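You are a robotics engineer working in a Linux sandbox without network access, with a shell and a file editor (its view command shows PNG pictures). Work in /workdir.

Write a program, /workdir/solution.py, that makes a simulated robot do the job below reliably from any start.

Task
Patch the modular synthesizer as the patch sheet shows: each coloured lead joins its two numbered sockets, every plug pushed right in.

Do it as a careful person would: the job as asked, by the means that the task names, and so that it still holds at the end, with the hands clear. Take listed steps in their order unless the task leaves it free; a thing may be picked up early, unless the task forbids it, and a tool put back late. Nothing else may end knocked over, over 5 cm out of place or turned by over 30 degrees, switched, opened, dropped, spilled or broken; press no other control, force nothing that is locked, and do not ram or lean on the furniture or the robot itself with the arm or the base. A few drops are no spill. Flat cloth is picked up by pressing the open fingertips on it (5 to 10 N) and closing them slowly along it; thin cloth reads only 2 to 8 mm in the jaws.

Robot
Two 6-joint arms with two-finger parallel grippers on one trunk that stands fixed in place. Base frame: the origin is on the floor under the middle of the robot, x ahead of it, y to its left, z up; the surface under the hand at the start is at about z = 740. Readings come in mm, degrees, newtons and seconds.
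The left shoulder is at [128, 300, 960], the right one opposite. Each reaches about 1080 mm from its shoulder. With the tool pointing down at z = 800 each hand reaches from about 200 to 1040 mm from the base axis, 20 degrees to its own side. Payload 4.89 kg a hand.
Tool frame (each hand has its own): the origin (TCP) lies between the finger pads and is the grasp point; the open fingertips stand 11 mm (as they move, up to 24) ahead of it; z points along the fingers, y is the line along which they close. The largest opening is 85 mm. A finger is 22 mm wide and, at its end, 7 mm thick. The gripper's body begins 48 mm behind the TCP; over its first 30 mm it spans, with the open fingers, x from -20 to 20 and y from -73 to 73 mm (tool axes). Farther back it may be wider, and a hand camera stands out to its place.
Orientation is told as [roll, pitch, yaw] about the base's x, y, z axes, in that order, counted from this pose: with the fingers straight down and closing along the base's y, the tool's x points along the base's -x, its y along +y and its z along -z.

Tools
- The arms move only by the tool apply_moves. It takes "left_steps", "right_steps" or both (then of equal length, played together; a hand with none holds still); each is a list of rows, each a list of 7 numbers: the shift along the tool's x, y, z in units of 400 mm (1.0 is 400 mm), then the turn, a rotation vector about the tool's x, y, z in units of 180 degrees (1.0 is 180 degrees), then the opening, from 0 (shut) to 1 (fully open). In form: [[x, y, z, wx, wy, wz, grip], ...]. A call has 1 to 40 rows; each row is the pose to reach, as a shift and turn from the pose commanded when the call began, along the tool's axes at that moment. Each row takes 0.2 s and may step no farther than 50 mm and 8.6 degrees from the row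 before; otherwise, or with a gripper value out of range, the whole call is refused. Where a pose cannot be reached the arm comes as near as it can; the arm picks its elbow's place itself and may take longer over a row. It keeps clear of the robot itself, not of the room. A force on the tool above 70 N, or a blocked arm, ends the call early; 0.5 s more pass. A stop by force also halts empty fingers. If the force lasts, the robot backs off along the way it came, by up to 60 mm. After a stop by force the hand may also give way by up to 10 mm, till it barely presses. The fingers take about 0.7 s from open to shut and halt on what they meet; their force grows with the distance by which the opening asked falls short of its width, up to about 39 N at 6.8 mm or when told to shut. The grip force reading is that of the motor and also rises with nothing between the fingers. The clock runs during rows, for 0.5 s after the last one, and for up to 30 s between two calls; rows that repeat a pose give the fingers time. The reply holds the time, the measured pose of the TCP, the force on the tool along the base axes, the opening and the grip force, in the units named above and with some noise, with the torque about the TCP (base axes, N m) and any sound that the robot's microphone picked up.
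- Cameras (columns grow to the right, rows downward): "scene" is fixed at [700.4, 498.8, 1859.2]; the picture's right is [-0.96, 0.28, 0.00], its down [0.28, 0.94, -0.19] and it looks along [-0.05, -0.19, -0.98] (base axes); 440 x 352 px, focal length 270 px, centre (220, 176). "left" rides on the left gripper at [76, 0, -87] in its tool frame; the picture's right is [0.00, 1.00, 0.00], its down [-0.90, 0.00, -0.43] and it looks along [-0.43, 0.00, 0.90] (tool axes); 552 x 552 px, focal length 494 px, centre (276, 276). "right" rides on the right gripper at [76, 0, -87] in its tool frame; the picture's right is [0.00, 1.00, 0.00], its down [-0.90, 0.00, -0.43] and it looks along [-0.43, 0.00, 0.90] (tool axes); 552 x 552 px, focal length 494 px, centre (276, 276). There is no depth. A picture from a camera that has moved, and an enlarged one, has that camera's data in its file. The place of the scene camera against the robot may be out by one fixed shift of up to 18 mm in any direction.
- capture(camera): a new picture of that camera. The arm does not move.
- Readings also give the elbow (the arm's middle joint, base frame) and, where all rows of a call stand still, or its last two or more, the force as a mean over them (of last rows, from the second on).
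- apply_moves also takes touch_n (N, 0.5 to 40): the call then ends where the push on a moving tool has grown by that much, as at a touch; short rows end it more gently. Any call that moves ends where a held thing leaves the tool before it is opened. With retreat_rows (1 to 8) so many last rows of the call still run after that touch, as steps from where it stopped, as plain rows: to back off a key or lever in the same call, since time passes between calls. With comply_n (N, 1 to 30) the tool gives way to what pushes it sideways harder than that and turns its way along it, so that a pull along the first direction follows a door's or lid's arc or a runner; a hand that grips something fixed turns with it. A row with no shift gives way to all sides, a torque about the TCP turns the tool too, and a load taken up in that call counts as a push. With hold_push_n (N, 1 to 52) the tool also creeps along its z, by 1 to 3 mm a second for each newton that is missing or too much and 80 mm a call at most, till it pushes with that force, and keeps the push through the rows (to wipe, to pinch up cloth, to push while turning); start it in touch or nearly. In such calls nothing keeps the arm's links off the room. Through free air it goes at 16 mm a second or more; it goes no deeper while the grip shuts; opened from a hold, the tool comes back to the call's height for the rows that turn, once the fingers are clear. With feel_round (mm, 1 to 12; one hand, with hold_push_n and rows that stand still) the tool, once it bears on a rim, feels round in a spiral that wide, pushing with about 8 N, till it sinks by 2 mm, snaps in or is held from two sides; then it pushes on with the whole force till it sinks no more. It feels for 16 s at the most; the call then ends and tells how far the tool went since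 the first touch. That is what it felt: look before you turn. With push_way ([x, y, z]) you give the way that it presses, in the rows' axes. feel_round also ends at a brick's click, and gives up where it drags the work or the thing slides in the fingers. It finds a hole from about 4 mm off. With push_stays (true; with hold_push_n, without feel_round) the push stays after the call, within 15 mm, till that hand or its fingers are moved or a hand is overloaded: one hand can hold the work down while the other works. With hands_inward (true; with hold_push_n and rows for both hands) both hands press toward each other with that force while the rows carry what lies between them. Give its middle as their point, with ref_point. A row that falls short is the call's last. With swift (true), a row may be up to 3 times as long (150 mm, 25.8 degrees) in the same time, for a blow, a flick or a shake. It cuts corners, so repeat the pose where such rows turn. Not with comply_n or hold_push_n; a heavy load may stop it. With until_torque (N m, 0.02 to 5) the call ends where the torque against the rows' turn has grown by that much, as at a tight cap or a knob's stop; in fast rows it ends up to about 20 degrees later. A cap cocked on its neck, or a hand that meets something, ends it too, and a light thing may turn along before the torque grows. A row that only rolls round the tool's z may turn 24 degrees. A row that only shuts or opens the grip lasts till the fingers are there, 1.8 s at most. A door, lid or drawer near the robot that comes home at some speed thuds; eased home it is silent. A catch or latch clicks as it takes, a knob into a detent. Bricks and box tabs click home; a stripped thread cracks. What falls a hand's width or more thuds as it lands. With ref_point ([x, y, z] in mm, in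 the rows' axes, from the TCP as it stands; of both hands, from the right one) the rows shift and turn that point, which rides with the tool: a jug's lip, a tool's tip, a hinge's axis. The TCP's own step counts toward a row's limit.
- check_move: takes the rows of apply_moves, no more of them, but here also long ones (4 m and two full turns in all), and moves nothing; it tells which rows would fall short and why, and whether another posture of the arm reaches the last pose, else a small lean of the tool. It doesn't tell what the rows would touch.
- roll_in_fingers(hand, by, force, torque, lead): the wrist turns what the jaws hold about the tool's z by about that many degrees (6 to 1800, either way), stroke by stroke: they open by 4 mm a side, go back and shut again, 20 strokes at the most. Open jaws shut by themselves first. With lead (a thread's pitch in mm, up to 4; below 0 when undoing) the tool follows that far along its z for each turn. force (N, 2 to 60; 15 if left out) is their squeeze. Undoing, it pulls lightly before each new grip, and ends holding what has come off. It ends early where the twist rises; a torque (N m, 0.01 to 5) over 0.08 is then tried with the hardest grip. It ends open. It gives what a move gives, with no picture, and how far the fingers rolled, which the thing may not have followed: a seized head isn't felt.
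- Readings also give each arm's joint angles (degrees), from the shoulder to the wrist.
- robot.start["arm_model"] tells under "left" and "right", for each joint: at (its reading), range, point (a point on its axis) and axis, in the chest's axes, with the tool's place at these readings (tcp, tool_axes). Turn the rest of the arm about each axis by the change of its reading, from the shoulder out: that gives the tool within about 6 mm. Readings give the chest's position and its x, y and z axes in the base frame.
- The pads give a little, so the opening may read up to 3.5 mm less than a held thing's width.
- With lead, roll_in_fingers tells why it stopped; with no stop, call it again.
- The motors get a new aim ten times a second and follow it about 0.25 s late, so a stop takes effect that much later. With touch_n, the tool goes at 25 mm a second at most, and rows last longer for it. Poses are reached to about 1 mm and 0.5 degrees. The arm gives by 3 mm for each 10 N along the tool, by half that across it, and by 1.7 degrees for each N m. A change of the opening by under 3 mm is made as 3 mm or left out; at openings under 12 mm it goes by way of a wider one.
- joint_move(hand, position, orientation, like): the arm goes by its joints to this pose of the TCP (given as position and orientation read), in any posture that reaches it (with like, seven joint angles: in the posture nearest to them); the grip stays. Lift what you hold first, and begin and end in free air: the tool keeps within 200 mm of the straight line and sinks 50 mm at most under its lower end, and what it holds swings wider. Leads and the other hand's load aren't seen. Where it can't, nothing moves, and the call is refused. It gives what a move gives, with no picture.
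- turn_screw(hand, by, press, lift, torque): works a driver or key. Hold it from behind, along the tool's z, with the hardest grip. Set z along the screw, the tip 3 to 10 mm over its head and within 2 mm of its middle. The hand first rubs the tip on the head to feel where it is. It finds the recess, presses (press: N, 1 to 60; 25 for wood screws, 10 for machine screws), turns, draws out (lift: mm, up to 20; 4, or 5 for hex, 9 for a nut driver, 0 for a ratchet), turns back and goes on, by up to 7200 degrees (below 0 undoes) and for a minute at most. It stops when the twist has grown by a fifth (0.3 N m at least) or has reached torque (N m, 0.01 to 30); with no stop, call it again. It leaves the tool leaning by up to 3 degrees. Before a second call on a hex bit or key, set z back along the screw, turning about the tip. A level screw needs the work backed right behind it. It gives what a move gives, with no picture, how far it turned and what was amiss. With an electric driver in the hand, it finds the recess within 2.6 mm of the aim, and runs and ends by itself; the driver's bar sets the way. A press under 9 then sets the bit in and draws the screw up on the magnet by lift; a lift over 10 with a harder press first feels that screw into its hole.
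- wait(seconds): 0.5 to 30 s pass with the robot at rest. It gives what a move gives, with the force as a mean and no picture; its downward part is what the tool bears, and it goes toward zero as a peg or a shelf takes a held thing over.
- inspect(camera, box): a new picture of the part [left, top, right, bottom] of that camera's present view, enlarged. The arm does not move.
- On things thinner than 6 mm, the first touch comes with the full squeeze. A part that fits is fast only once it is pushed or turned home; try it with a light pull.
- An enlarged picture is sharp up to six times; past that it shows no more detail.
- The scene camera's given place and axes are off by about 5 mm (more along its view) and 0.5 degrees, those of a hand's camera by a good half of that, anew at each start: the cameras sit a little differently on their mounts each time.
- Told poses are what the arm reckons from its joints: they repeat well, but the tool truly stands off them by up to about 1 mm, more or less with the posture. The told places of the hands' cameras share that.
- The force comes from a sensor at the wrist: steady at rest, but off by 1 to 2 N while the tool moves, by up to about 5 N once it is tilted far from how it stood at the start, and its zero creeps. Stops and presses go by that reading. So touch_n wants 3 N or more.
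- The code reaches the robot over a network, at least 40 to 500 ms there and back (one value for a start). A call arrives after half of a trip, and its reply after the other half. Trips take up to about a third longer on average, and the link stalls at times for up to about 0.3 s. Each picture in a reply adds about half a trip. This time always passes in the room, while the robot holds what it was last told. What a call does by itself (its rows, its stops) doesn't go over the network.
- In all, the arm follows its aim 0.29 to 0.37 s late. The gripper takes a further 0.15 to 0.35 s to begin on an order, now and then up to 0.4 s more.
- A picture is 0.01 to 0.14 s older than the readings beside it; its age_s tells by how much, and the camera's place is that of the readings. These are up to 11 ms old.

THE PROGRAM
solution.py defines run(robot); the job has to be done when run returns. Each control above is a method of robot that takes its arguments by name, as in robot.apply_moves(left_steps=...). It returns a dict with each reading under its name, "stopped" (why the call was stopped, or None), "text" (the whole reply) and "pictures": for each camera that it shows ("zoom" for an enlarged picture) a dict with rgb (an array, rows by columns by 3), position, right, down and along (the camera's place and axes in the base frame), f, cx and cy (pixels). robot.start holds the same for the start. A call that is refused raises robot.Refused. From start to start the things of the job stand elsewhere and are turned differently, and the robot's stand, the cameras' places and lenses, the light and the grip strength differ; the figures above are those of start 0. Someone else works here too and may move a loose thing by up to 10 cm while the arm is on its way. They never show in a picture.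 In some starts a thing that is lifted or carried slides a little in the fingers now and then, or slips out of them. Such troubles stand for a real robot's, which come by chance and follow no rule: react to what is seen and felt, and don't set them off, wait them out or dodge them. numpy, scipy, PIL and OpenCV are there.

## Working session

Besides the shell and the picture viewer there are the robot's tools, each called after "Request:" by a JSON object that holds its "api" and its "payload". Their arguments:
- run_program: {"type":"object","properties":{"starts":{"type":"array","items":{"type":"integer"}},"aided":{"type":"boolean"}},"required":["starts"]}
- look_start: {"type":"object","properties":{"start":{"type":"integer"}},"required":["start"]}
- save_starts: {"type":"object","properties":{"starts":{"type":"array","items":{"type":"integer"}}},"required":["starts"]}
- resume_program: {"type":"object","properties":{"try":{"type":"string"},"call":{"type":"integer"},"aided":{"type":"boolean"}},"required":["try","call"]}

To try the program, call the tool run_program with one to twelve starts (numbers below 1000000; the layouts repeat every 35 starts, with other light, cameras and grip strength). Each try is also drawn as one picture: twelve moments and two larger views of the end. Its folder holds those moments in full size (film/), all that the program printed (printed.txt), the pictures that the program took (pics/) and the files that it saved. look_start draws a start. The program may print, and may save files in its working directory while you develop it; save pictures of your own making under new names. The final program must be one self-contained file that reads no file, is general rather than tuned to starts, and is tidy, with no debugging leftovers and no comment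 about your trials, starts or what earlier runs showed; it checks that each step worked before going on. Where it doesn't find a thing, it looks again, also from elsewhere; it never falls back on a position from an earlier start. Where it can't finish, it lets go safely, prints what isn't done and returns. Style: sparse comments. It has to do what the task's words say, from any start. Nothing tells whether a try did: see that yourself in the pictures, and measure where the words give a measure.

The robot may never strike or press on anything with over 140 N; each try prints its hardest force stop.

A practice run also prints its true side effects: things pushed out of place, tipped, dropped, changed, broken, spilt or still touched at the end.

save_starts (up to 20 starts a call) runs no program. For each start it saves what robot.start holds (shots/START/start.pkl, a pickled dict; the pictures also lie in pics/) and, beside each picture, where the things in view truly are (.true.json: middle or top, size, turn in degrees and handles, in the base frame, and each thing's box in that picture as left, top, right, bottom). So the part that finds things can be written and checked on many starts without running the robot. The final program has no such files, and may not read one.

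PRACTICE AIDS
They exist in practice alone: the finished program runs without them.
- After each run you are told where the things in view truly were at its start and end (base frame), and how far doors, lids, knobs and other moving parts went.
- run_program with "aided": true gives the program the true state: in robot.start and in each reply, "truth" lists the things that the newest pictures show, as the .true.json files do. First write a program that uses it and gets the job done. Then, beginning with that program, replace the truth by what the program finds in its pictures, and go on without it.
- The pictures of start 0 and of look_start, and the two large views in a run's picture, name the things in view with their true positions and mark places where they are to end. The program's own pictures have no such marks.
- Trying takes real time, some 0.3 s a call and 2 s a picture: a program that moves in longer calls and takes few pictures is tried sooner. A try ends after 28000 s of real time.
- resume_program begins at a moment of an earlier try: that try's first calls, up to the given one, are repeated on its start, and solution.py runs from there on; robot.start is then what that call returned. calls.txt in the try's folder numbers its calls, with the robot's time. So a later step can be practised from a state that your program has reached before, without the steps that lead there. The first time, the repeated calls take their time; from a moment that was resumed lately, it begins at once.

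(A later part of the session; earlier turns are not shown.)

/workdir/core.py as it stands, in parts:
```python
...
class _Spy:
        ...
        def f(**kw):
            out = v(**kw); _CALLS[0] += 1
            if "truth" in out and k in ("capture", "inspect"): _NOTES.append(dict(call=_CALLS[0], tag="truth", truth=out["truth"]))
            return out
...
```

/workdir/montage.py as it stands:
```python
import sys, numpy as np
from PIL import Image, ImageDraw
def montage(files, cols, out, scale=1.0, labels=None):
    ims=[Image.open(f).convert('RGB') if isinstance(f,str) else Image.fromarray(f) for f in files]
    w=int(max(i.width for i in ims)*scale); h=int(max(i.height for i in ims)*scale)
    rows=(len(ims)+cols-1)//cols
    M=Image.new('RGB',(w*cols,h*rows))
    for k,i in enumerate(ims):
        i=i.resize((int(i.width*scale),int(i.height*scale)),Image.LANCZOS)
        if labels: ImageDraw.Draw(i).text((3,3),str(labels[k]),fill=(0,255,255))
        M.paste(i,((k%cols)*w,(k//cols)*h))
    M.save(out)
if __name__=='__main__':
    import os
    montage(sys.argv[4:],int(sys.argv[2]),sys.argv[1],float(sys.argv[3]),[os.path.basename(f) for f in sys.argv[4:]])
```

Request:
{"api": "run_program", "payload": {"starts": [100,101,102,103,104,105,106,107,108,109,110,111]}}

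```text
start 100: the program ran to its end; ended at 1019 s after 523 calls; force stops 0; side effects: none; picture: runs/021_start100/film.png
truly, at the start (base frame, mm): blue synthesizer lead middle [473.0, 232.0, 749.0]; blue synthesizer plug middle [572.0, 146.0, 753.0], turned -140.0 degrees; blue synthesizer plug middle [541.0, 119.0, 753.0], turned -140.0 degrees; red synthesizer lead middle [899.0, 659.0, 749.0]; red synthesizer plug middle [1006.0, 581.0, 753.0], turned -135.0 degrees; red synthesizer plug middle [977.0, 552.0, 753.0], turned -135.0 degrees; purple synthesizer lead middle [410.0, 180.0, 749.0]; purple synthesizer plug middle [510.0, 93.0, 753.0], turned -140.0 degrees; purple synthesizer plug middle [478.0, 67.0, 753.0], turned -140.0 degrees; green synthesizer lead middle [841.0, 601.0, 749.0]; green synthesizer plug middle [948.0, 523.0, 753.0], turned -135.0 degrees; green synthesizer plug middle [919.0, 495.0, 753.0], turned -135.0 degrees; white synthesizer lead middle [347.0, 127.0, 749.0]; white synthesizer plug middle [447.0, 40.0, 753.0], turned -140.0 degrees; white synthesizer plug middle [415.0, 14.0, 753.0], turned -140.0 degrees; yellow synthesizer lead middle [783.0, 543.0, 749.0]
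truly, at the end (base frame, mm): blue synthesizer lead middle [631.0, 283.0, 765.0]; blue synthesizer plug middle [759.0, 233.0, 788.0], turned -135.0 degrees; blue synthesizer plug middle [678.0, 152.0, 788.0], turned -135.0 degrees; red synthesizer lead middle [785.0, 420.0, 769.0]; red synthesizer plug middle [947.0, 421.0, 788.0], turned -135.0 degrees; red synthesizer plug middle [786.0, 259.0, 788.0], turned -135.0 degrees; purple synthesizer lead middle [590.0, 243.0, 765.0]; purple synthesizer plug middle [705.0, 179.0, 788.0], turned -135.0 degrees; purple synthesizer plug middle [652.0, 125.0, 788.0], turned -135.0 degrees; green synthesizer lead middle [731.0, 367.0, 768.0]; green synthesizer plug middle [893.0, 367.0, 788.0], turned -135.0 degrees; green synthesizer plug middle [732.0, 206.0, 788.0], turned -135.0 degrees; white synthesizer lead middle [525.0, 180.0, 767.0]; white synthesizer plug middle [625.0, 98.0, 788.0], turned -135.0 degrees; white synthesizer plug middle [598.0, 71.0, 788.0], turned -135.0 degrees; yellow synthesizer lead middle [748.0, 401.0, 763.0]
All plugs are home.

start 101: the program ran to its end; ended at 998 s after 520 calls; force stops 0; side effects: none; picture: runs/021_start101/film.png
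truly, at the start (base frame, mm): blue synthesizer lead middle [465.0, 237.0, 749.0]; blue synthesizer plug middle [576.0, 167.0, 753.0], turned -131.0 degrees; blue synthesizer plug middle [549.0, 136.0, 753.0], turned -131.0 degrees; red synthesizer lead middle [908.0, 671.0, 749.0]; red synthesizer plug middle [1009.0, 587.0, 753.0], turned -139.0 degrees; red synthesizer plug middle [979.0, 560.0, 753.0], turned -139.0 degrees; purple synthesizer lead middle [411.0, 176.0, 749.0]; purple synthesizer plug middle [522.0, 105.0, 753.0], turned -131.0 degrees; purple synthesizer plug middle [495.0, 75.0, 753.0], turned -131.0 degrees; green synthesizer lead middle [846.0, 617.0, 749.0]; green synthesizer plug middle [948.0, 533.0, 753.0], turned -139.0 degrees; green synthesizer plug middle [917.0, 506.0, 753.0], turned -139.0 degrees; white synthesizer lead middle [357.0, 114.0, 749.0]; white synthesizer plug middle [468.0, 44.0, 753.0], turned -131.0 degrees; white synthesizer plug middle [441.0, 13.0, 753.0], turned -131.0 degrees; yellow synthesizer lead middle [785.0, 563.0, 749.0]
truly, at the end (base frame, mm): blue synthesizer lead middle [631.0, 283.0, 765.0]; blue synthesizer plug middle [759.0, 233.0, 788.0], turned -135.0 degrees; blue synthesizer plug middle [678.0, 152.0, 788.0], turned -135.0 degrees; red synthesizer lead middle [784.0, 420.0, 768.0]; red synthesizer plug middle [947.0, 421.0, 788.0], turned -135.0 degrees; red synthesizer plug middle [786.0, 260.0, 788.0], turned -135.0 degrees; purple synthesizer lead middle [590.0, 244.0, 765.0]; purple synthesizer plug middle [705.0, 179.0, 788.0], turned -135.0 degrees; purple synthesizer plug middle [652.0, 125.0, 788.0], turned -135.0 degrees; green synthesizer lead middle [731.0, 367.0, 768.0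]; green synthesizer plug middle [893.0, 367.0, 788.0], turned -135.0 degrees; green synthesizer plug middle [732.0, 206.0, 788.0], turned -135.0 degrees; white synthesizer lead middle [525.0, 179.0, 768.0]; white synthesizer plug middle [625.0, 98.0, 788.0], turned -135.0 degrees; white synthesizer plug middle [598.0, 71.0, 788.0], turned -135.0 degrees; yellow synthesizer lead middle [748.0, 401.0, 763.0]
All plugs are home.

start 102: the program ran to its end; ended at 953 s after 519 calls; force stops 0; side effects: none; picture: runs/021_start102/film.png
truly, at the start (base frame, mm): blue synthesizer lead middle [468.0, 249.0, 749.0]; blue synthesizer plug middle [578.0, 176.0, 753.0], turned -133.0 degrees; blue synthesizer plug middle [550.0, 146.0, 753.0], turned -133.0 degrees; red synthesizer lead middle [899.0, 659.0, 749.0]; red synthesizer plug middle [1006.0, 582.0, 753.0], turned -135.0 degrees; red synthesizer plug middle [977.0, 553.0, 753.0], turned -135.0 degrees; purple synthesizer lead middle [412.0, 190.0, 749.0]; purple synthesizer plug middle [521.0, 116.0, 753.0], turned -133.0 degrees; purple synthesizer plug middle [494.0, 86.0, 753.0], turned -133.0 degrees; green synthesizer lead middle [841.0, 601.0, 749.0]; green synthesizer plug middle [948.0, 524.0, 753.0], turned -135.0 degrees; green synthesizer plug middle [919.0, 495.0, 753.0], turned -135.0 degrees; white synthesizer lead middle [356.0, 130.0, 749.0]; white synthesizer plug middle [466.0, 56.0, 753.0], turned -133.0 degrees; white synthesizer plug middle [438.0, 26.0, 753.0], turned -133.0 degrees; yellow synthesizer lead middle [783.0, 543.0, 749.0]
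truly, at the end (base frame, mm): blue synthesizer lead middle [631.0, 283.0, 765.0]; blue synthesizer plug middle [759.0, 233.0, 788.0], turned -135.0 degrees; blue synthesizer plug middle [678.0, 152.0, 788.0], turned -135.0 degrees; red synthesizer lead middle [784.0, 420.0, 769.0]; red synthesizer plug middle [947.0, 421.0, 788.0], turned -135.0 degrees; red synthesizer plug middle [786.0, 260.0, 788.0], turned -135.0 degrees; purple synthesizer lead middle [590.0, 244.0, 765.0]; purple synthesizer plug middle [705.0, 179.0, 788.0], turned -135.0 degrees; purple synthesizer plug middle [651.0, 125.0, 788.0], turned -135.0 degrees; green synthesizer lead middle [731.0, 367.0, 768.0]; green synthesizer plug middle [893.0, 367.0, 788.0], turned -135.0 degrees; green synthesizer plug middle [732.0, 206.0, 788.0], turned -135.0 degrees; white synthesizer lead middle [524.0, 179.0, 768.0]; white synthesizer plug middle [625.0, 98.0, 788.0], turned -135.0 degrees; white synthesizer plug middle [598.0, 71.0, 788.0], turned -135.0 degrees; yellow synthesizer lead middle [748.0, 401.0, 763.0]
All plugs are home.

start 103: the program ran to its end; ended at 996 s after 536 calls; force stops 0; side effects: none; picture: runs/021_start103/film.png
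truly, at the start (base frame, mm): blue synthesizer lead middle [465.0, 239.0, 749.0]; blue synthesizer plug middle [578.0, 171.0, 753.0], turned -130.0 degrees; blue synthesizer plug middle [551.0, 139.0, 753.0], turned -130.0 degrees; red synthesizer lead middle [890.0, 670.0, 749.0]; red synthesizer plug middle [1000.0, 597.0, 753.0], turned -132.0 degrees; red synthesizer plug middle [973.0, 567.0, 753.0], turned -132.0 degrees; purple synthesizer lead middle [412.0, 177.0, 749.0]; purple synthesizer plug middle [524.0, 108.0, 753.0], turned -130.0 degrees; purple synthesizer plug middle [498.0, 77.0, 753.0], turned -130.0 degrees; green synthesizer lead middle [835.0, 609.0, 749.0]; green synthesizer plug middle [945.0, 536.0, 753.0], turned -132.0 degrees; green synthesizer plug middle [918.0, 506.0, 753.0], turned -132.0 degrees; white synthesizer lead middle [359.0, 115.0, 749.0]; white synthesizer plug middle [471.0, 46.0, 753.0], turned -130.0 degrees; white synthesizer plug middle [445.0, 15.0, 753.0], turned -130.0 degrees; yellow synthesizer lead middle [779.0, 548.0, 749.0]
truly, at the end (base frame, mm): blue synthesizer lead middle [631.0, 283.0, 765.0]; blue synthesizer plug middle [759.0, 233.0, 788.0], turned -135.0 degrees; blue synthesizer plug middle [678.0, 152.0, 788.0], turned -135.0 degrees; red synthesizer lead middle [785.0, 420.0, 768.0]; red synthesizer plug middle [947.0, 421.0, 788.0], turned -135.0 degrees; red synthesizer plug middle [786.0, 260.0, 788.0], turned -135.0 degrees; purple synthesizer lead middle [590.0, 244.0, 765.0]; purple synthesizer plug middle [705.0, 179.0, 788.0], turned -135.0 degrees; purple synthesizer plug middle [652.0, 125.0, 788.0], turned -135.0 degrees; green synthesizer lead middle [731.0, 367.0, 768.0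]; green synthesizer plug middle [893.0, 367.0, 788.0], turned -135.0 degrees; green synthesizer plug middle [732.0, 206.0, 788.0], turned -135.0 degrees; white synthesizer lead middle [525.0, 179.0, 768.0]; white synthesizer plug middle [625.0, 98.0, 788.0], turned -135.0 degrees; white synthesizer plug middle [598.0, 71.0, 788.0], turned -135.0 degrees; yellow synthesizer lead middle [748.0, 401.0, 763.0]
All plugs are home.

start 104: the program ran to its end; ended at 1230 s after 553 calls; force stops 0; side effects: none; picture: runs/021_start104/film.png
truly, at the start (base frame, mm): blue synthesizer lead middle [484.0, 237.0, 749.0]; blue synthesizer plug middle [588.0, 155.0, 753.0], turned -137.0 degrees; blue synthesizer plug middle [558.0, 127.0, 753.0], turned -137.0 degrees; red synthesizer lead middle [899.0, 659.0, 749.0]; red synthesizer plug middle [1006.0, 581.0, 753.0], turned -135.0 degrees; red synthesizer plug middle [977.0, 552.0, 753.0], turned -135.0 degrees; purple synthesizer lead middle [424.0, 181.0, 749.0]; purple synthesizer plug middle [527.0, 99.0, 753.0], turned -137.0 degrees; purple synthesizer plug middle [497.0, 72.0, 753.0], turned -137.0 degrees; green synthesizer lead middle [841.0, 601.0, 749.0]; green synthesizer plug middle [948.0, 523.0, 753.0], turned -135.0 degrees; green synthesizer plug middle [919.0, 495.0, 753.0], turned -135.0 degrees; white synthesizer lead middle [364.0, 126.0, 749.0]; white synthesizer plug middle [467.0, 44.0, 753.0], turned -137.0 degrees; white synthesizer plug middle [437.0, 16.0, 753.0], turned -137.0 degrees; yellow synthesizer lead middle [783.0, 543.0, 749.0]
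truly, at the end (base frame, mm): blue synthesizer lead middle [631.0, 283.0, 765.0]; blue synthesizer plug middle [759.0, 232.0, 788.0], turned -135.0 degrees; blue synthesizer plug middle [679.0, 152.0, 788.0], turned -135.0 degrees; red synthesizer lead middle [785.0, 420.0, 769.0]; red synthesizer plug middle [947.0, 421.0, 788.0], turned -135.0 degrees; red synthesizer plug middle [786.0, 259.0, 788.0], turned -135.0 degrees; purple synthesizer lead middle [590.0, 243.0, 765.0]; purple synthesizer plug middle [705.0, 179.0, 788.0], turned -135.0 degrees; purple synthesizer plug middle [652.0, 125.0, 788.0], turned -135.0 degrees; green synthesizer lead middle [731.0, 367.0, 768.0]; green synthesizer plug middle [893.0, 367.0, 788.0], turned -135.0 degrees; green synthesizer plug middle [732.0, 206.0, 788.0], turned -135.0 degrees; white synthesizer lead middle [524.0, 179.0, 768.0]; white synthesizer plug middle [625.0, 98.0, 788.0], turned -135.0 degrees; white synthesizer plug middle [598.0, 71.0, 788.0], turned -135.0 degrees; yellow synthesizer lead middle [748.0, 401.0, 763.0]
All plugs are home.

start 105: the program ran to its end; ended at 954 s after 538 calls; force stops 0; side effects: none; picture: runs/021_start105/film.png
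truly, at the start (base frame, mm): blue synthesizer lead middle [516.0, 213.0, 749.0]; blue synthesizer plug middle [623.0, 135.0, 753.0], turned -135.0 degrees; blue synthesizer plug middle [594.0, 106.0, 753.0], turned -135.0 degrees; red synthesizer lead middle [935.0, 624.0, 749.0]; red synthesizer plug middle [1041.0, 546.0, 753.0], turned -135.0 degrees; red synthesizer plug middle [1012.0, 517.0, 753.0], turned -135.0 degrees; purple synthesizer lead middle [458.0, 155.0, 749.0]; purple synthesizer plug middle [565.0, 77.0, 753.0], turned -135.0 degrees; purple synthesizer plug middle [536.0, 48.0, 753.0], turned -135.0 degrees; green synthesizer lead middle [877.0, 566.0, 749.0]; green synthesizer plug middle [983.0, 488.0, 753.0], turned -135.0 degrees; green synthesizer plug middle [954.0, 459.0, 753.0], turned -135.0 degrees; white synthesizer lead middle [400.0, 97.0, 749.0]; white synthesizer plug middle [507.0, 19.0, 753.0], turned -135.0 degrees; white synthesizer plug middle [478.0, -10.0, 753.0], turned -135.0 degrees; yellow synthesizer lead middle [819.0, 508.0, 749.0]
truly, at the end (base frame, mm): blue synthesizer lead middle [667.0, 248.0, 765.0]; blue synthesizer plug middle [794.0, 197.0, 788.0], turned -135.0 degrees; blue synthesizer plug middle [714.0, 117.0, 788.0], turned -135.0 degrees; red synthesizer lead middle [820.0, 384.0, 769.0]; red synthesizer plug middle [982.0, 385.0, 788.0], turned -135.0 degrees; red synthesizer plug middle [821.0, 224.0, 788.0], turned -135.0 degrees; purple synthesizer lead middle [626.0, 210.0, 765.0]; purple synthesizer plug middle [741.0, 143.0, 788.0], turned -135.0 degrees; purple synthesizer plug middle [687.0, 90.0, 788.0], turned -135.0 degrees; green synthesizer lead middle [767.0, 331.0, 768.0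]; green synthesizer plug middle [929.0, 331.0, 788.0], turned -135.0 degrees; green synthesizer plug middle [768.0, 170.0, 788.0], turned -135.0 degrees; white synthesizer lead middle [559.0, 143.0, 768.0]; white synthesizer plug middle [660.0, 63.0, 788.0], turned -135.0 degrees; white synthesizer plug middle [633.0, 36.0, 788.0], turned -135.0 degrees; yellow synthesizer lead middle [783.0, 365.0, 763.0]
All plugs are home.

start 106: the program ran to its end; ended at 933 s after 518 calls; force stops 0; side effects: none; picture: runs/021_start106/film.png
truly, at the start (base frame, mm): blue synthesizer lead middle [453.0, 228.0, 749.0]; blue synthesizer plug middle [565.0, 156.0, 753.0], turned -132.0 degrees; blue synthesizer plug middle [537.0, 126.0, 753.0], turned -132.0 degrees; red synthesizer lead middle [882.0, 671.0, 749.0]; red synthesizer plug middle [985.0, 589.0, 753.0], turned -137.0 degrees; red synthesizer plug middle [955.0, 561.0, 753.0], turned -137.0 degrees; purple synthesizer lead middle [399.0, 166.0, 749.0]; purple synthesizer plug middle [510.0, 95.0, 753.0], turned -132.0 degrees; purple synthesizer plug middle [483.0, 65.0, 753.0], turned -132.0 degrees; green synthesizer lead middle [822.0, 616.0, 749.0]; green synthesizer plug middle [925.0, 533.0, 753.0], turned -137.0 degrees; green synthesizer plug middle [895.0, 506.0, 753.0], turned -137.0 degrees; white synthesizer lead middle [344.0, 105.0, 749.0]; white synthesizer plug middle [455.0, 34.0, 753.0], turned -132.0 degrees; white synthesizer plug middle [428.0, 3.0, 753.0], turned -132.0 degrees; yellow synthesizer lead middle [761.0, 560.0, 749.0]
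truly, at the end (base frame, mm): blue synthesizer lead middle [631.0, 283.0, 765.0]; blue synthesizer plug middle [759.0, 233.0, 788.0], turned -135.0 degrees; blue synthesizer plug middle [678.0, 152.0, 788.0], turned -135.0 degrees; red synthesizer lead middle [784.0, 420.0, 769.0]; red synthesizer plug middle [947.0, 421.0, 788.0], turned -135.0 degrees; red synthesizer plug middle [786.0, 260.0, 788.0], turned -135.0 degrees; purple synthesizer lead middle [590.0, 244.0, 765.0]; purple synthesizer plug middle [705.0, 179.0, 788.0], turned -135.0 degrees; purple synthesizer plug middle [652.0, 125.0, 788.0], turned -135.0 degrees; green synthesizer lead middle [731.0, 367.0, 768.0]; green synthesizer plug middle [893.0, 367.0, 788.0], turned -135.0 degrees; green synthesizer plug middle [732.0, 206.0, 788.0], turned -135.0 degrees; white synthesizer lead middle [522.0, 177.0, 768.0]; white synthesizer plug middle [625.0, 98.0, 788.0], turned -135.0 degrees; white synthesizer plug middle [598.0, 71.0, 788.0], turned -135.0 degrees; yellow synthesizer lead middle [748.0, 401.0, 763.0]
All plugs are home.

start 107: the program ran to its end; ended at 1129 s after 522 calls; force stops 0; side effects: none; picture: runs/021_start107/film.png
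truly, at the start (base frame, mm): blue synthesizer lead middle [499.0, 227.0, 749.0]; blue synthesizer plug middle [605.0, 149.0, 753.0], turned -135.0 degrees; blue synthesizer plug middle [576.0, 120.0, 753.0], turned -135.0 degrees; red synthesizer lead middle [932.0, 637.0, 749.0]; red synthesizer plug middle [1036.0, 555.0, 753.0], turned -137.0 degrees; red synthesizer plug middle [1006.0, 528.0, 753.0], turned -137.0 degrees; purple synthesizer lead middle [440.0, 170.0, 749.0]; purple synthesizer plug middle [547.0, 91.0, 753.0], turned -135.0 degrees; purple synthesizer plug middle [517.0, 62.0, 753.0], turned -135.0 degrees; green synthesizer lead middle [872.0, 581.0, 749.0]; green synthesizer plug middle [976.0, 499.0, 753.0], turned -137.0 degrees; green synthesizer plug middle [946.0, 472.0, 753.0], turned -137.0 degrees; white synthesizer lead middle [382.0, 112.0, 749.0]; white synthesizer plug middle [488.0, 33.0, 753.0], turned -135.0 degrees; white synthesizer plug middle [459.0, 5.0, 753.0], turned -135.0 degrees; yellow synthesizer lead middle [812.0, 525.0, 749.0]
truly, at the end (base frame, mm): blue synthesizer lead middle [667.0, 248.0, 765.0]; blue synthesizer plug middle [794.0, 197.0, 788.0], turned -135.0 degrees; blue synthesizer plug middle [714.0, 117.0, 788.0], turned -135.0 degrees; red synthesizer lead middle [820.0, 384.0, 768.0]; red synthesizer plug middle [982.0, 385.0, 788.0], turned -135.0 degrees; red synthesizer plug middle [821.0, 224.0, 788.0], turned -135.0 degrees; purple synthesizer lead middle [626.0, 209.0, 765.0]; purple synthesizer plug middle [741.0, 143.0, 788.0], turned -135.0 degrees; purple synthesizer plug middle [687.0, 90.0, 788.0], turned -135.0 degrees; green synthesizer lead middle [767.0, 331.0, 768.0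]; green synthesizer plug middle [929.0, 331.0, 788.0], turned -135.0 degrees; green synthesizer plug middle [768.0, 170.0, 788.0], turned -135.0 degrees; white synthesizer lead middle [560.0, 144.0, 767.0]; white synthesizer plug middle [660.0, 63.0, 788.0], turned -135.0 degrees; white synthesizer plug middle [633.0, 36.0, 788.0], turned -135.0 degrees; yellow synthesizer lead middle [784.0, 366.0, 763.0]
All plugs are home.

start 108: the program ran to its end; ended at 953 s after 538 calls; force stops 0; side effects: none; picture: runs/021_start108/film.png
truly, at the start (base frame, mm): blue synthesizer lead middle [461.0, 245.0, 749.0]; blue synthesizer plug middle [568.0, 168.0, 753.0], turned -135.0 degrees; blue synthesizer plug middle [539.0, 139.0, 753.0], turned -135.0 degrees; red synthesizer lead middle [905.0, 678.0, 749.0]; red synthesizer plug middle [1005.0, 592.0, 753.0], turned -140.0 degrees; red synthesizer plug middle [974.0, 566.0, 753.0], turned -140.0 degrees; purple synthesizer lead middle [403.0, 187.0, 749.0]; purple synthesizer plug middle [510.0, 110.0, 753.0], turned -135.0 degrees; purple synthesizer plug middle [482.0, 81.0, 753.0], turned -135.0 degrees; green synthesizer lead middle [842.0, 625.0, 749.0]; green synthesizer plug middle [942.0, 539.0, 753.0], turned -140.0 degrees; green synthesizer plug middle [911.0, 513.0, 753.0], turned -140.0 degrees; white synthesizer lead middle [346.0, 128.0, 749.0]; white synthesizer plug middle [453.0, 51.0, 753.0], turned -135.0 degrees; white synthesizer plug middle [424.0, 22.0, 753.0], turned -135.0 degrees; yellow synthesizer lead middle [780.0, 572.0, 749.0]
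truly, at the end (base frame, mm): blue synthesizer lead middle [631.0, 283.0, 765.0]; blue synthesizer plug middle [759.0, 232.0, 788.0], turned -135.0 degrees; blue synthesizer plug middle [678.0, 152.0, 788.0], turned -135.0 degrees; red synthesizer lead middle [785.0, 420.0, 768.0]; red synthesizer plug middle [947.0, 421.0, 788.0], turned -135.0 degrees; red synthesizer plug middle [786.0, 259.0, 788.0], turned -135.0 degrees; purple synthesizer lead middle [590.0, 244.0, 765.0]; purple synthesizer plug middle [705.0, 179.0, 788.0], turned -135.0 degrees; purple synthesizer plug middle [652.0, 125.0, 788.0], turned -135.0 degrees; green synthesizer lead middle [731.0, 366.0, 768.0]; green synthesizer plug middle [893.0, 367.0, 788.0], turned -135.0 degrees; green synthesizer plug middle [732.0, 206.0, 788.0], turned -135.0 degrees; white synthesizer lead middle [524.0, 179.0, 768.0]; white synthesizer plug middle [625.0, 98.0, 788.0], turned -135.0 degrees; white synthesizer plug middle [598.0, 71.0, 788.0], turned -135.0 degrees; yellow synthesizer lead middle [748.0, 401.0, 763.0]
All plugs are home.

start 109: the program ran to its end; ended at 1078 s after 521 calls; force stops 0; side effects: none; picture: runs/021_start109/film.png
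truly, at the start (base frame, mm): blue synthesizer lead middle [471.0, 248.0, 749.0]; blue synthesizer plug middle [575.0, 167.0, 753.0], turned -137.0 degrees; blue synthesizer plug middle [545.0, 139.0, 753.0], turned -137.0 degrees; red synthesizer lead middle [899.0, 659.0, 749.0]; red synthesizer plug middle [1006.0, 581.0, 753.0], turned -135.0 degrees; red synthesizer plug middle [977.0, 552.0, 753.0], turned -135.0 degrees; purple synthesizer lead middle [411.0, 192.0, 749.0]; purple synthesizer plug middle [515.0, 111.0, 753.0], turned -137.0 degrees; purple synthesizer plug middle [485.0, 83.0, 753.0], turned -137.0 degrees; green synthesizer lead middle [841.0, 601.0, 749.0]; green synthesizer plug middle [948.0, 523.0, 753.0], turned -135.0 degrees; green synthesizer plug middle [919.0, 495.0, 753.0], turned -135.0 degrees; white synthesizer lead middle [351.0, 136.0, 749.0]; white synthesizer plug middle [455.0, 55.0, 753.0], turned -137.0 degrees; white synthesizer plug middle [425.0, 27.0, 753.0], turned -137.0 degrees; yellow synthesizer lead middle [783.0, 543.0, 749.0]
truly, at the end (base frame, mm): blue synthesizer lead middle [631.0, 283.0, 765.0]; blue synthesizer plug middle [759.0, 233.0, 788.0], turned -135.0 degrees; blue synthesizer plug middle [678.0, 152.0, 788.0], turned -135.0 degrees; red synthesizer lead middle [785.0, 420.0, 769.0]; red synthesizer plug middle [947.0, 421.0, 788.0], turned -135.0 degrees; red synthesizer plug middle [786.0, 259.0, 788.0], turned -135.0 degrees; purple synthesizer lead middle [590.0, 244.0, 765.0]; purple synthesizer plug middle [705.0, 179.0, 788.0], turned -135.0 degrees; purple synthesizer plug middle [652.0, 125.0, 788.0], turned -135.0 degrees; green synthesizer lead middle [731.0, 367.0, 768.0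]; green synthesizer plug middle [893.0, 367.0, 788.0], turned -135.0 degrees; green synthesizer plug middle [732.0, 206.0, 788.0], turned -135.0 degrees; white synthesizer lead middle [524.0, 179.0, 768.0]; white synthesizer plug middle [625.0, 98.0, 788.0], turned -135.0 degrees; white synthesizer plug middle [598.0, 71.0, 788.0], turned -135.0 degrees; yellow synthesizer lead middle [748.0, 401.0, 763.0]
All plugs are home.

start 110: the program ran to its end; ended at 957 s after 521 calls; force stops 0; side effects: none; picture: runs/021_start110/film.png
truly, at the start (base frame, mm): blue synthesizer lead middle [513.0, 208.0, 749.0]; blue synthesizer plug middle [611.0, 120.0, 753.0], turned -141.0 degrees; blue synthesizer plug middle [580.0, 94.0, 753.0], turned -141.0 degrees; red synthesizer lead middle [923.0, 633.0, 749.0]; red synthesizer plug middle [1028.0, 553.0, 753.0], turned -136.0 degrees; red synthesizer plug middle [999.0, 525.0, 753.0], turned -136.0 degrees; purple synthesizer lead middle [449.0, 156.0, 749.0]; purple synthesizer plug middle [548.0, 68.0, 753.0], turned -141.0 degrees; purple synthesizer plug middle [516.0, 42.0, 753.0], turned -141.0 degrees; green synthesizer lead middle [864.0, 576.0, 749.0]; green synthesizer plug middle [969.0, 496.0, 753.0], turned -136.0 degrees; green synthesizer plug middle [940.0, 468.0, 753.0], turned -136.0 degrees; white synthesizer lead middle [386.0, 104.0, 749.0]; white synthesizer plug middle [484.0, 16.0, 753.0], turned -141.0 degrees; white synthesizer plug middle [453.0, -10.0, 753.0], turned -141.0 degrees; yellow synthesizer lead middle [805.0, 519.0, 749.0]
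truly, at the end (base frame, mm): blue synthesizer lead middle [667.0, 248.0, 765.0]; blue synthesizer plug middle [794.0, 197.0, 788.0], turned -135.0 degrees; blue synthesizer plug middle [714.0, 117.0, 788.0], turned -135.0 degrees; red synthesizer lead middle [820.0, 384.0, 769.0]; red synthesizer plug middle [982.0, 385.0, 788.0], turned -135.0 degrees; red synthesizer plug middle [821.0, 224.0, 788.0], turned -135.0 degrees; purple synthesizer lead middle [625.0, 208.0, 765.0]; purple synthesizer plug middle [741.0, 143.0, 788.0], turned -135.0 degrees; purple synthesizer plug middle [687.0, 90.0, 788.0], turned -135.0 degrees; green synthesizer lead middle [767.0, 331.0, 768.0]; green synthesizer plug middle [929.0, 331.0, 788.0], turned -135.0 degrees; green synthesizer plug middle [768.0, 170.0, 788.0], turned -135.0 degrees; white synthesizer lead middle [560.0, 144.0, 767.0]; white synthesizer plug middle [660.0, 63.0, 788.0], turned -135.0 degrees; white synthesizer plug middle [633.0, 36.0, 788.0], turned -135.0 degrees; yellow synthesizer lead middle [783.0, 366.0, 763.0]
All plugs are home.

start 111: the program ran to its end; ended at 1088 s after 521 calls; force stops 0; side effects: none; picture: runs/021_start111/film.png
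truly, at the start (base frame, mm): blue synthesizer lead middle [460.0, 233.0, 749.0]; blue synthesizer plug middle [570.0, 160.0, 753.0], turned -133.0 degrees; blue synthesizer plug middle [542.0, 130.0, 753.0], turned -133.0 degrees; red synthesizer lead middle [897.0, 667.0, 749.0]; red synthesizer plug middle [1005.0, 592.0, 753.0], turned -134.0 degrees; red synthesizer plug middle [977.0, 562.0, 753.0], turned -134.0 degrees; purple synthesizer lead middle [404.0, 173.0, 749.0]; purple synthesizer plug middle [514.0, 100.0, 753.0], turned -133.0 degrees; purple synthesizer plug middle [487.0, 70.0, 753.0], turned -133.0 degrees; green synthesizer lead middle [840.0, 608.0, 749.0]; green synthesizer plug middle [948.0, 532.0, 753.0], turned -134.0 degrees; green synthesizer plug middle [920.0, 503.0, 753.0], turned -134.0 degrees; white synthesizer lead middle [349.0, 113.0, 749.0]; white synthesizer plug middle [459.0, 39.0, 753.0], turned -133.0 degrees; white synthesizer plug middle [431.0, 9.0, 753.0], turned -133.0 degrees; yellow synthesizer lead middle [783.0, 549.0, 749.0]
truly, at the end (base frame, mm): blue synthesizer lead middle [631.0, 283.0, 765.0]; blue synthesizer plug middle [759.0, 233.0, 788.0], turned -135.0 degrees; blue synthesizer plug middle [678.0, 152.0, 788.0], turned -135.0 degrees; red synthesizer lead middle [785.0, 420.0, 768.0]; red synthesizer plug middle [947.0, 421.0, 788.0], turned -135.0 degrees; red synthesizer plug middle [786.0, 260.0, 788.0], turned -135.0 degrees; purple synthesizer lead middle [590.0, 244.0, 765.0]; purple synthesizer plug middle [705.0, 179.0, 788.0], turned -135.0 degrees; purple synthesizer plug middle [652.0, 125.0, 788.0], turned -135.0 degrees; green synthesizer lead middle [731.0, 367.0, 768.0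]; green synthesizer plug middle [893.0, 367.0, 788.0], turned -135.0 degrees; green synthesizer plug middle [732.0, 206.0, 788.0], turned -135.0 degrees; white synthesizer lead middle [524.0, 179.0, 767.0]; white synthesizer plug middle [625.0, 98.0, 788.0], turned -135.0 degrees; white synthesizer plug middle [598.0, 71.0, 788.0], turned -135.0 degrees; yellow synthesizer lead middle [748.0, 401.0, 763.0]
All plugs are home.
```

```bash
cd /workdir; md5sum solution.py final_021.py; python3 - <<'E'
import glob, numpy as np
from PIL import Image
from montage import montage
ims=[];lab=[]
for s in range(100,112):
    F=sorted(glob.glob(f'runs/021_start{s}/pics/*_left.png'))
    print(s,len(F), F[-2][-12:])
    ims.append(np.array(Image.open(F[-2]).convert('RGB'))[130:430]); lab.append(s)
montage(ims,3,'view/m.png',1.0,lab)
E
```

```text
34318edb542a67781d777ecc57d9c0a2  solution.py
34318edb542a67781d777ecc57d9c0a2  final_021.py
100 96 570_left.png
101 96 567_left.png
102 96 566_left.png
103 96 584_left.png
104 97 603_left.png
105 97 585_left.png
106 95 565_left.png
107 96 570_left.png
108 96 586_left.png
109 95 568_left.png
110 96 568_left.png
111 96 571_left.png
```

View /workdir/view/m.png

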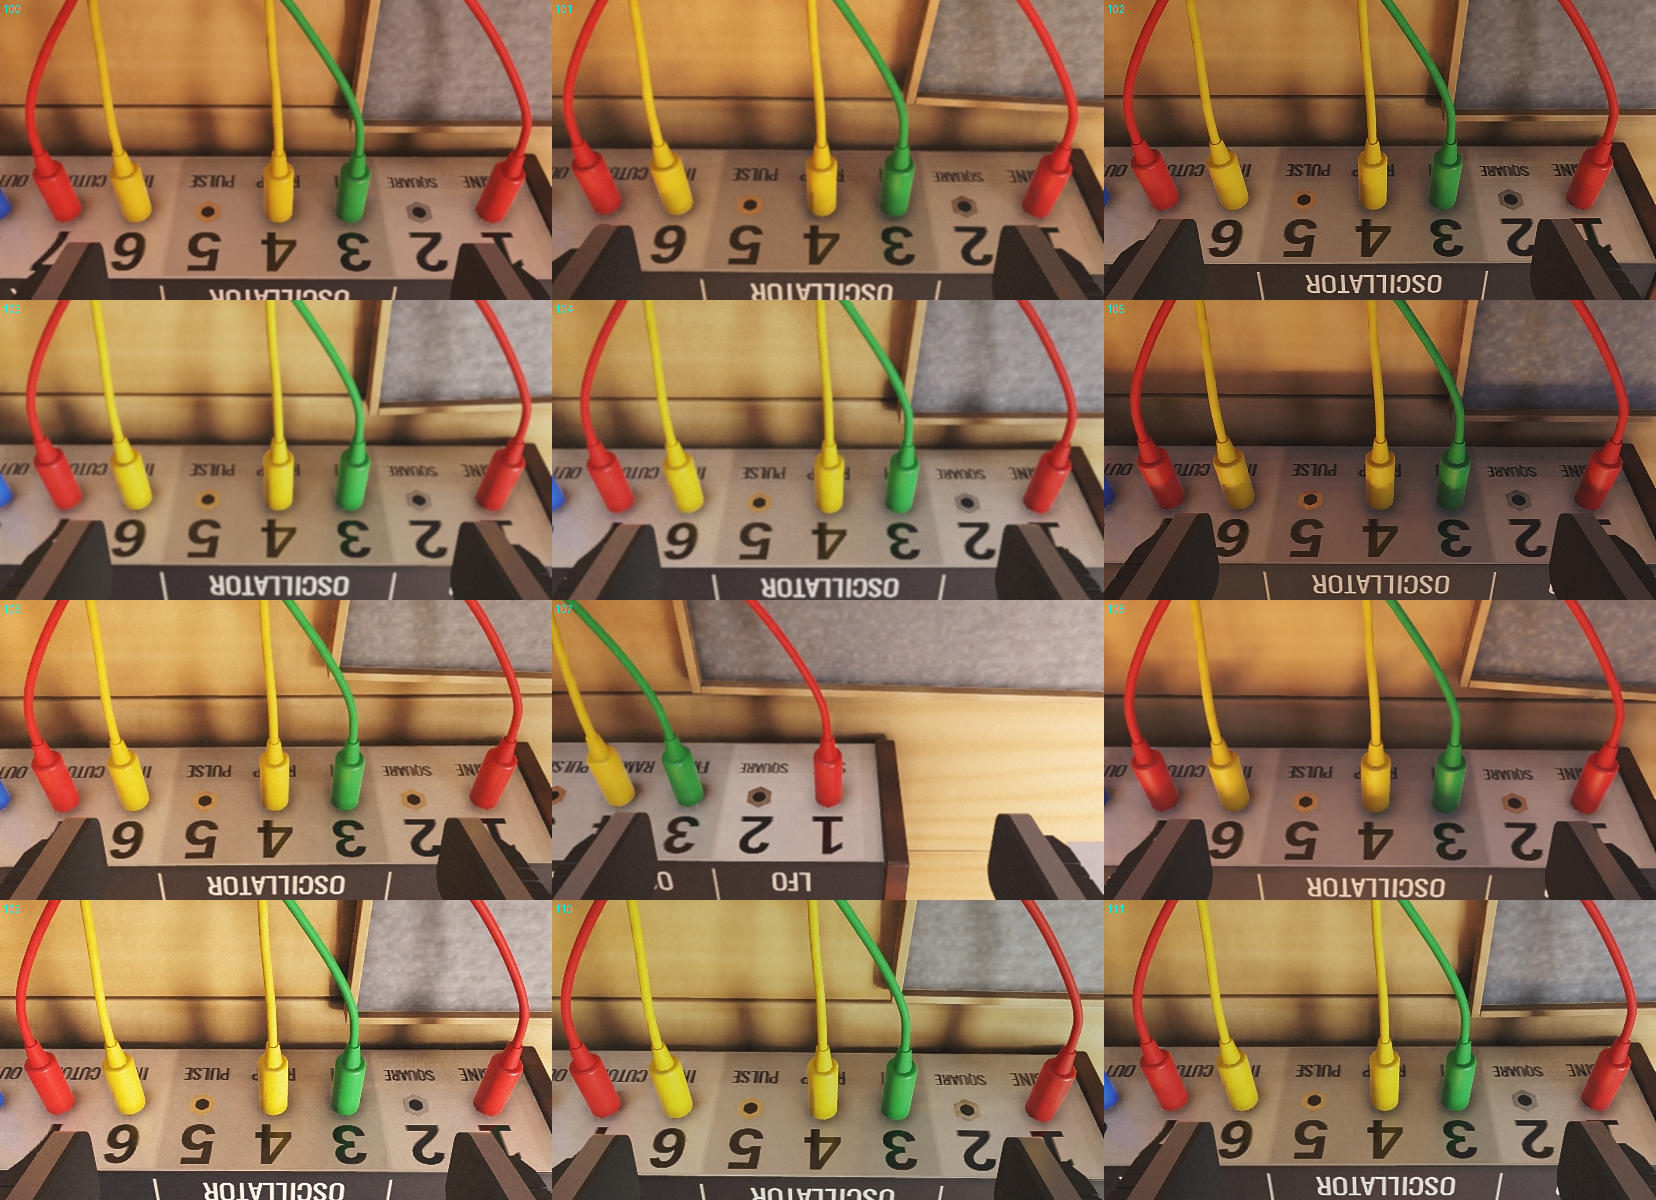

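View /workdir/runs/021_start104/film.png

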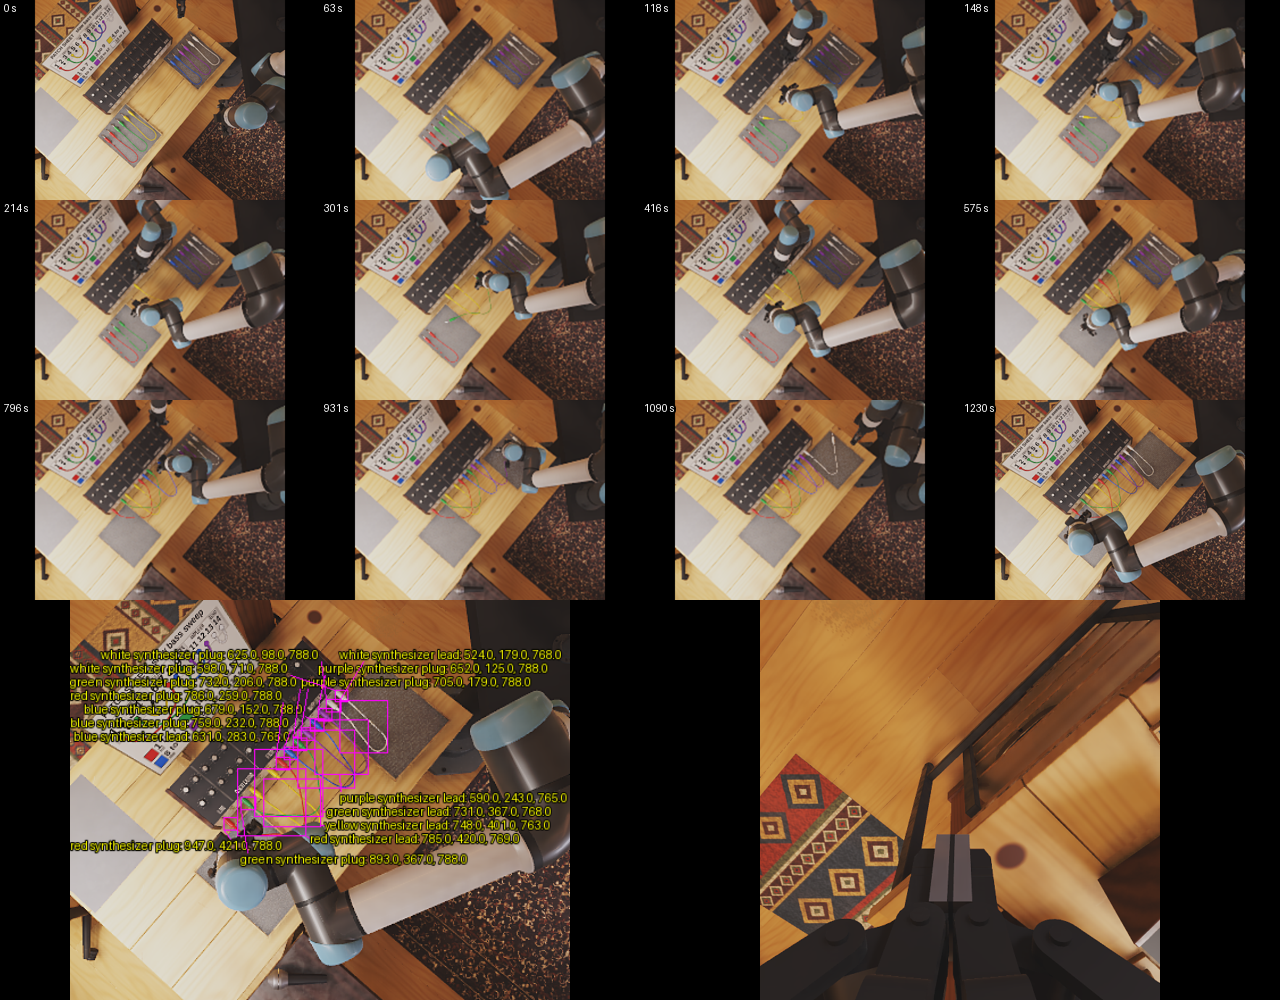

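```bash
cd /workdir; python3 - <<'E'
import glob, numpy as np
from PIL import Image
from montage import montage
F=sorted(glob.glob('runs/021_start107/pics/*_left.png'))[-6:]
montage([np.array(Image.open(f).convert('RGB'))[130:430] for f in F],3,'view/m.png',1.0,[f[-12:] for f in F])
E
```

```text
(no output)
```

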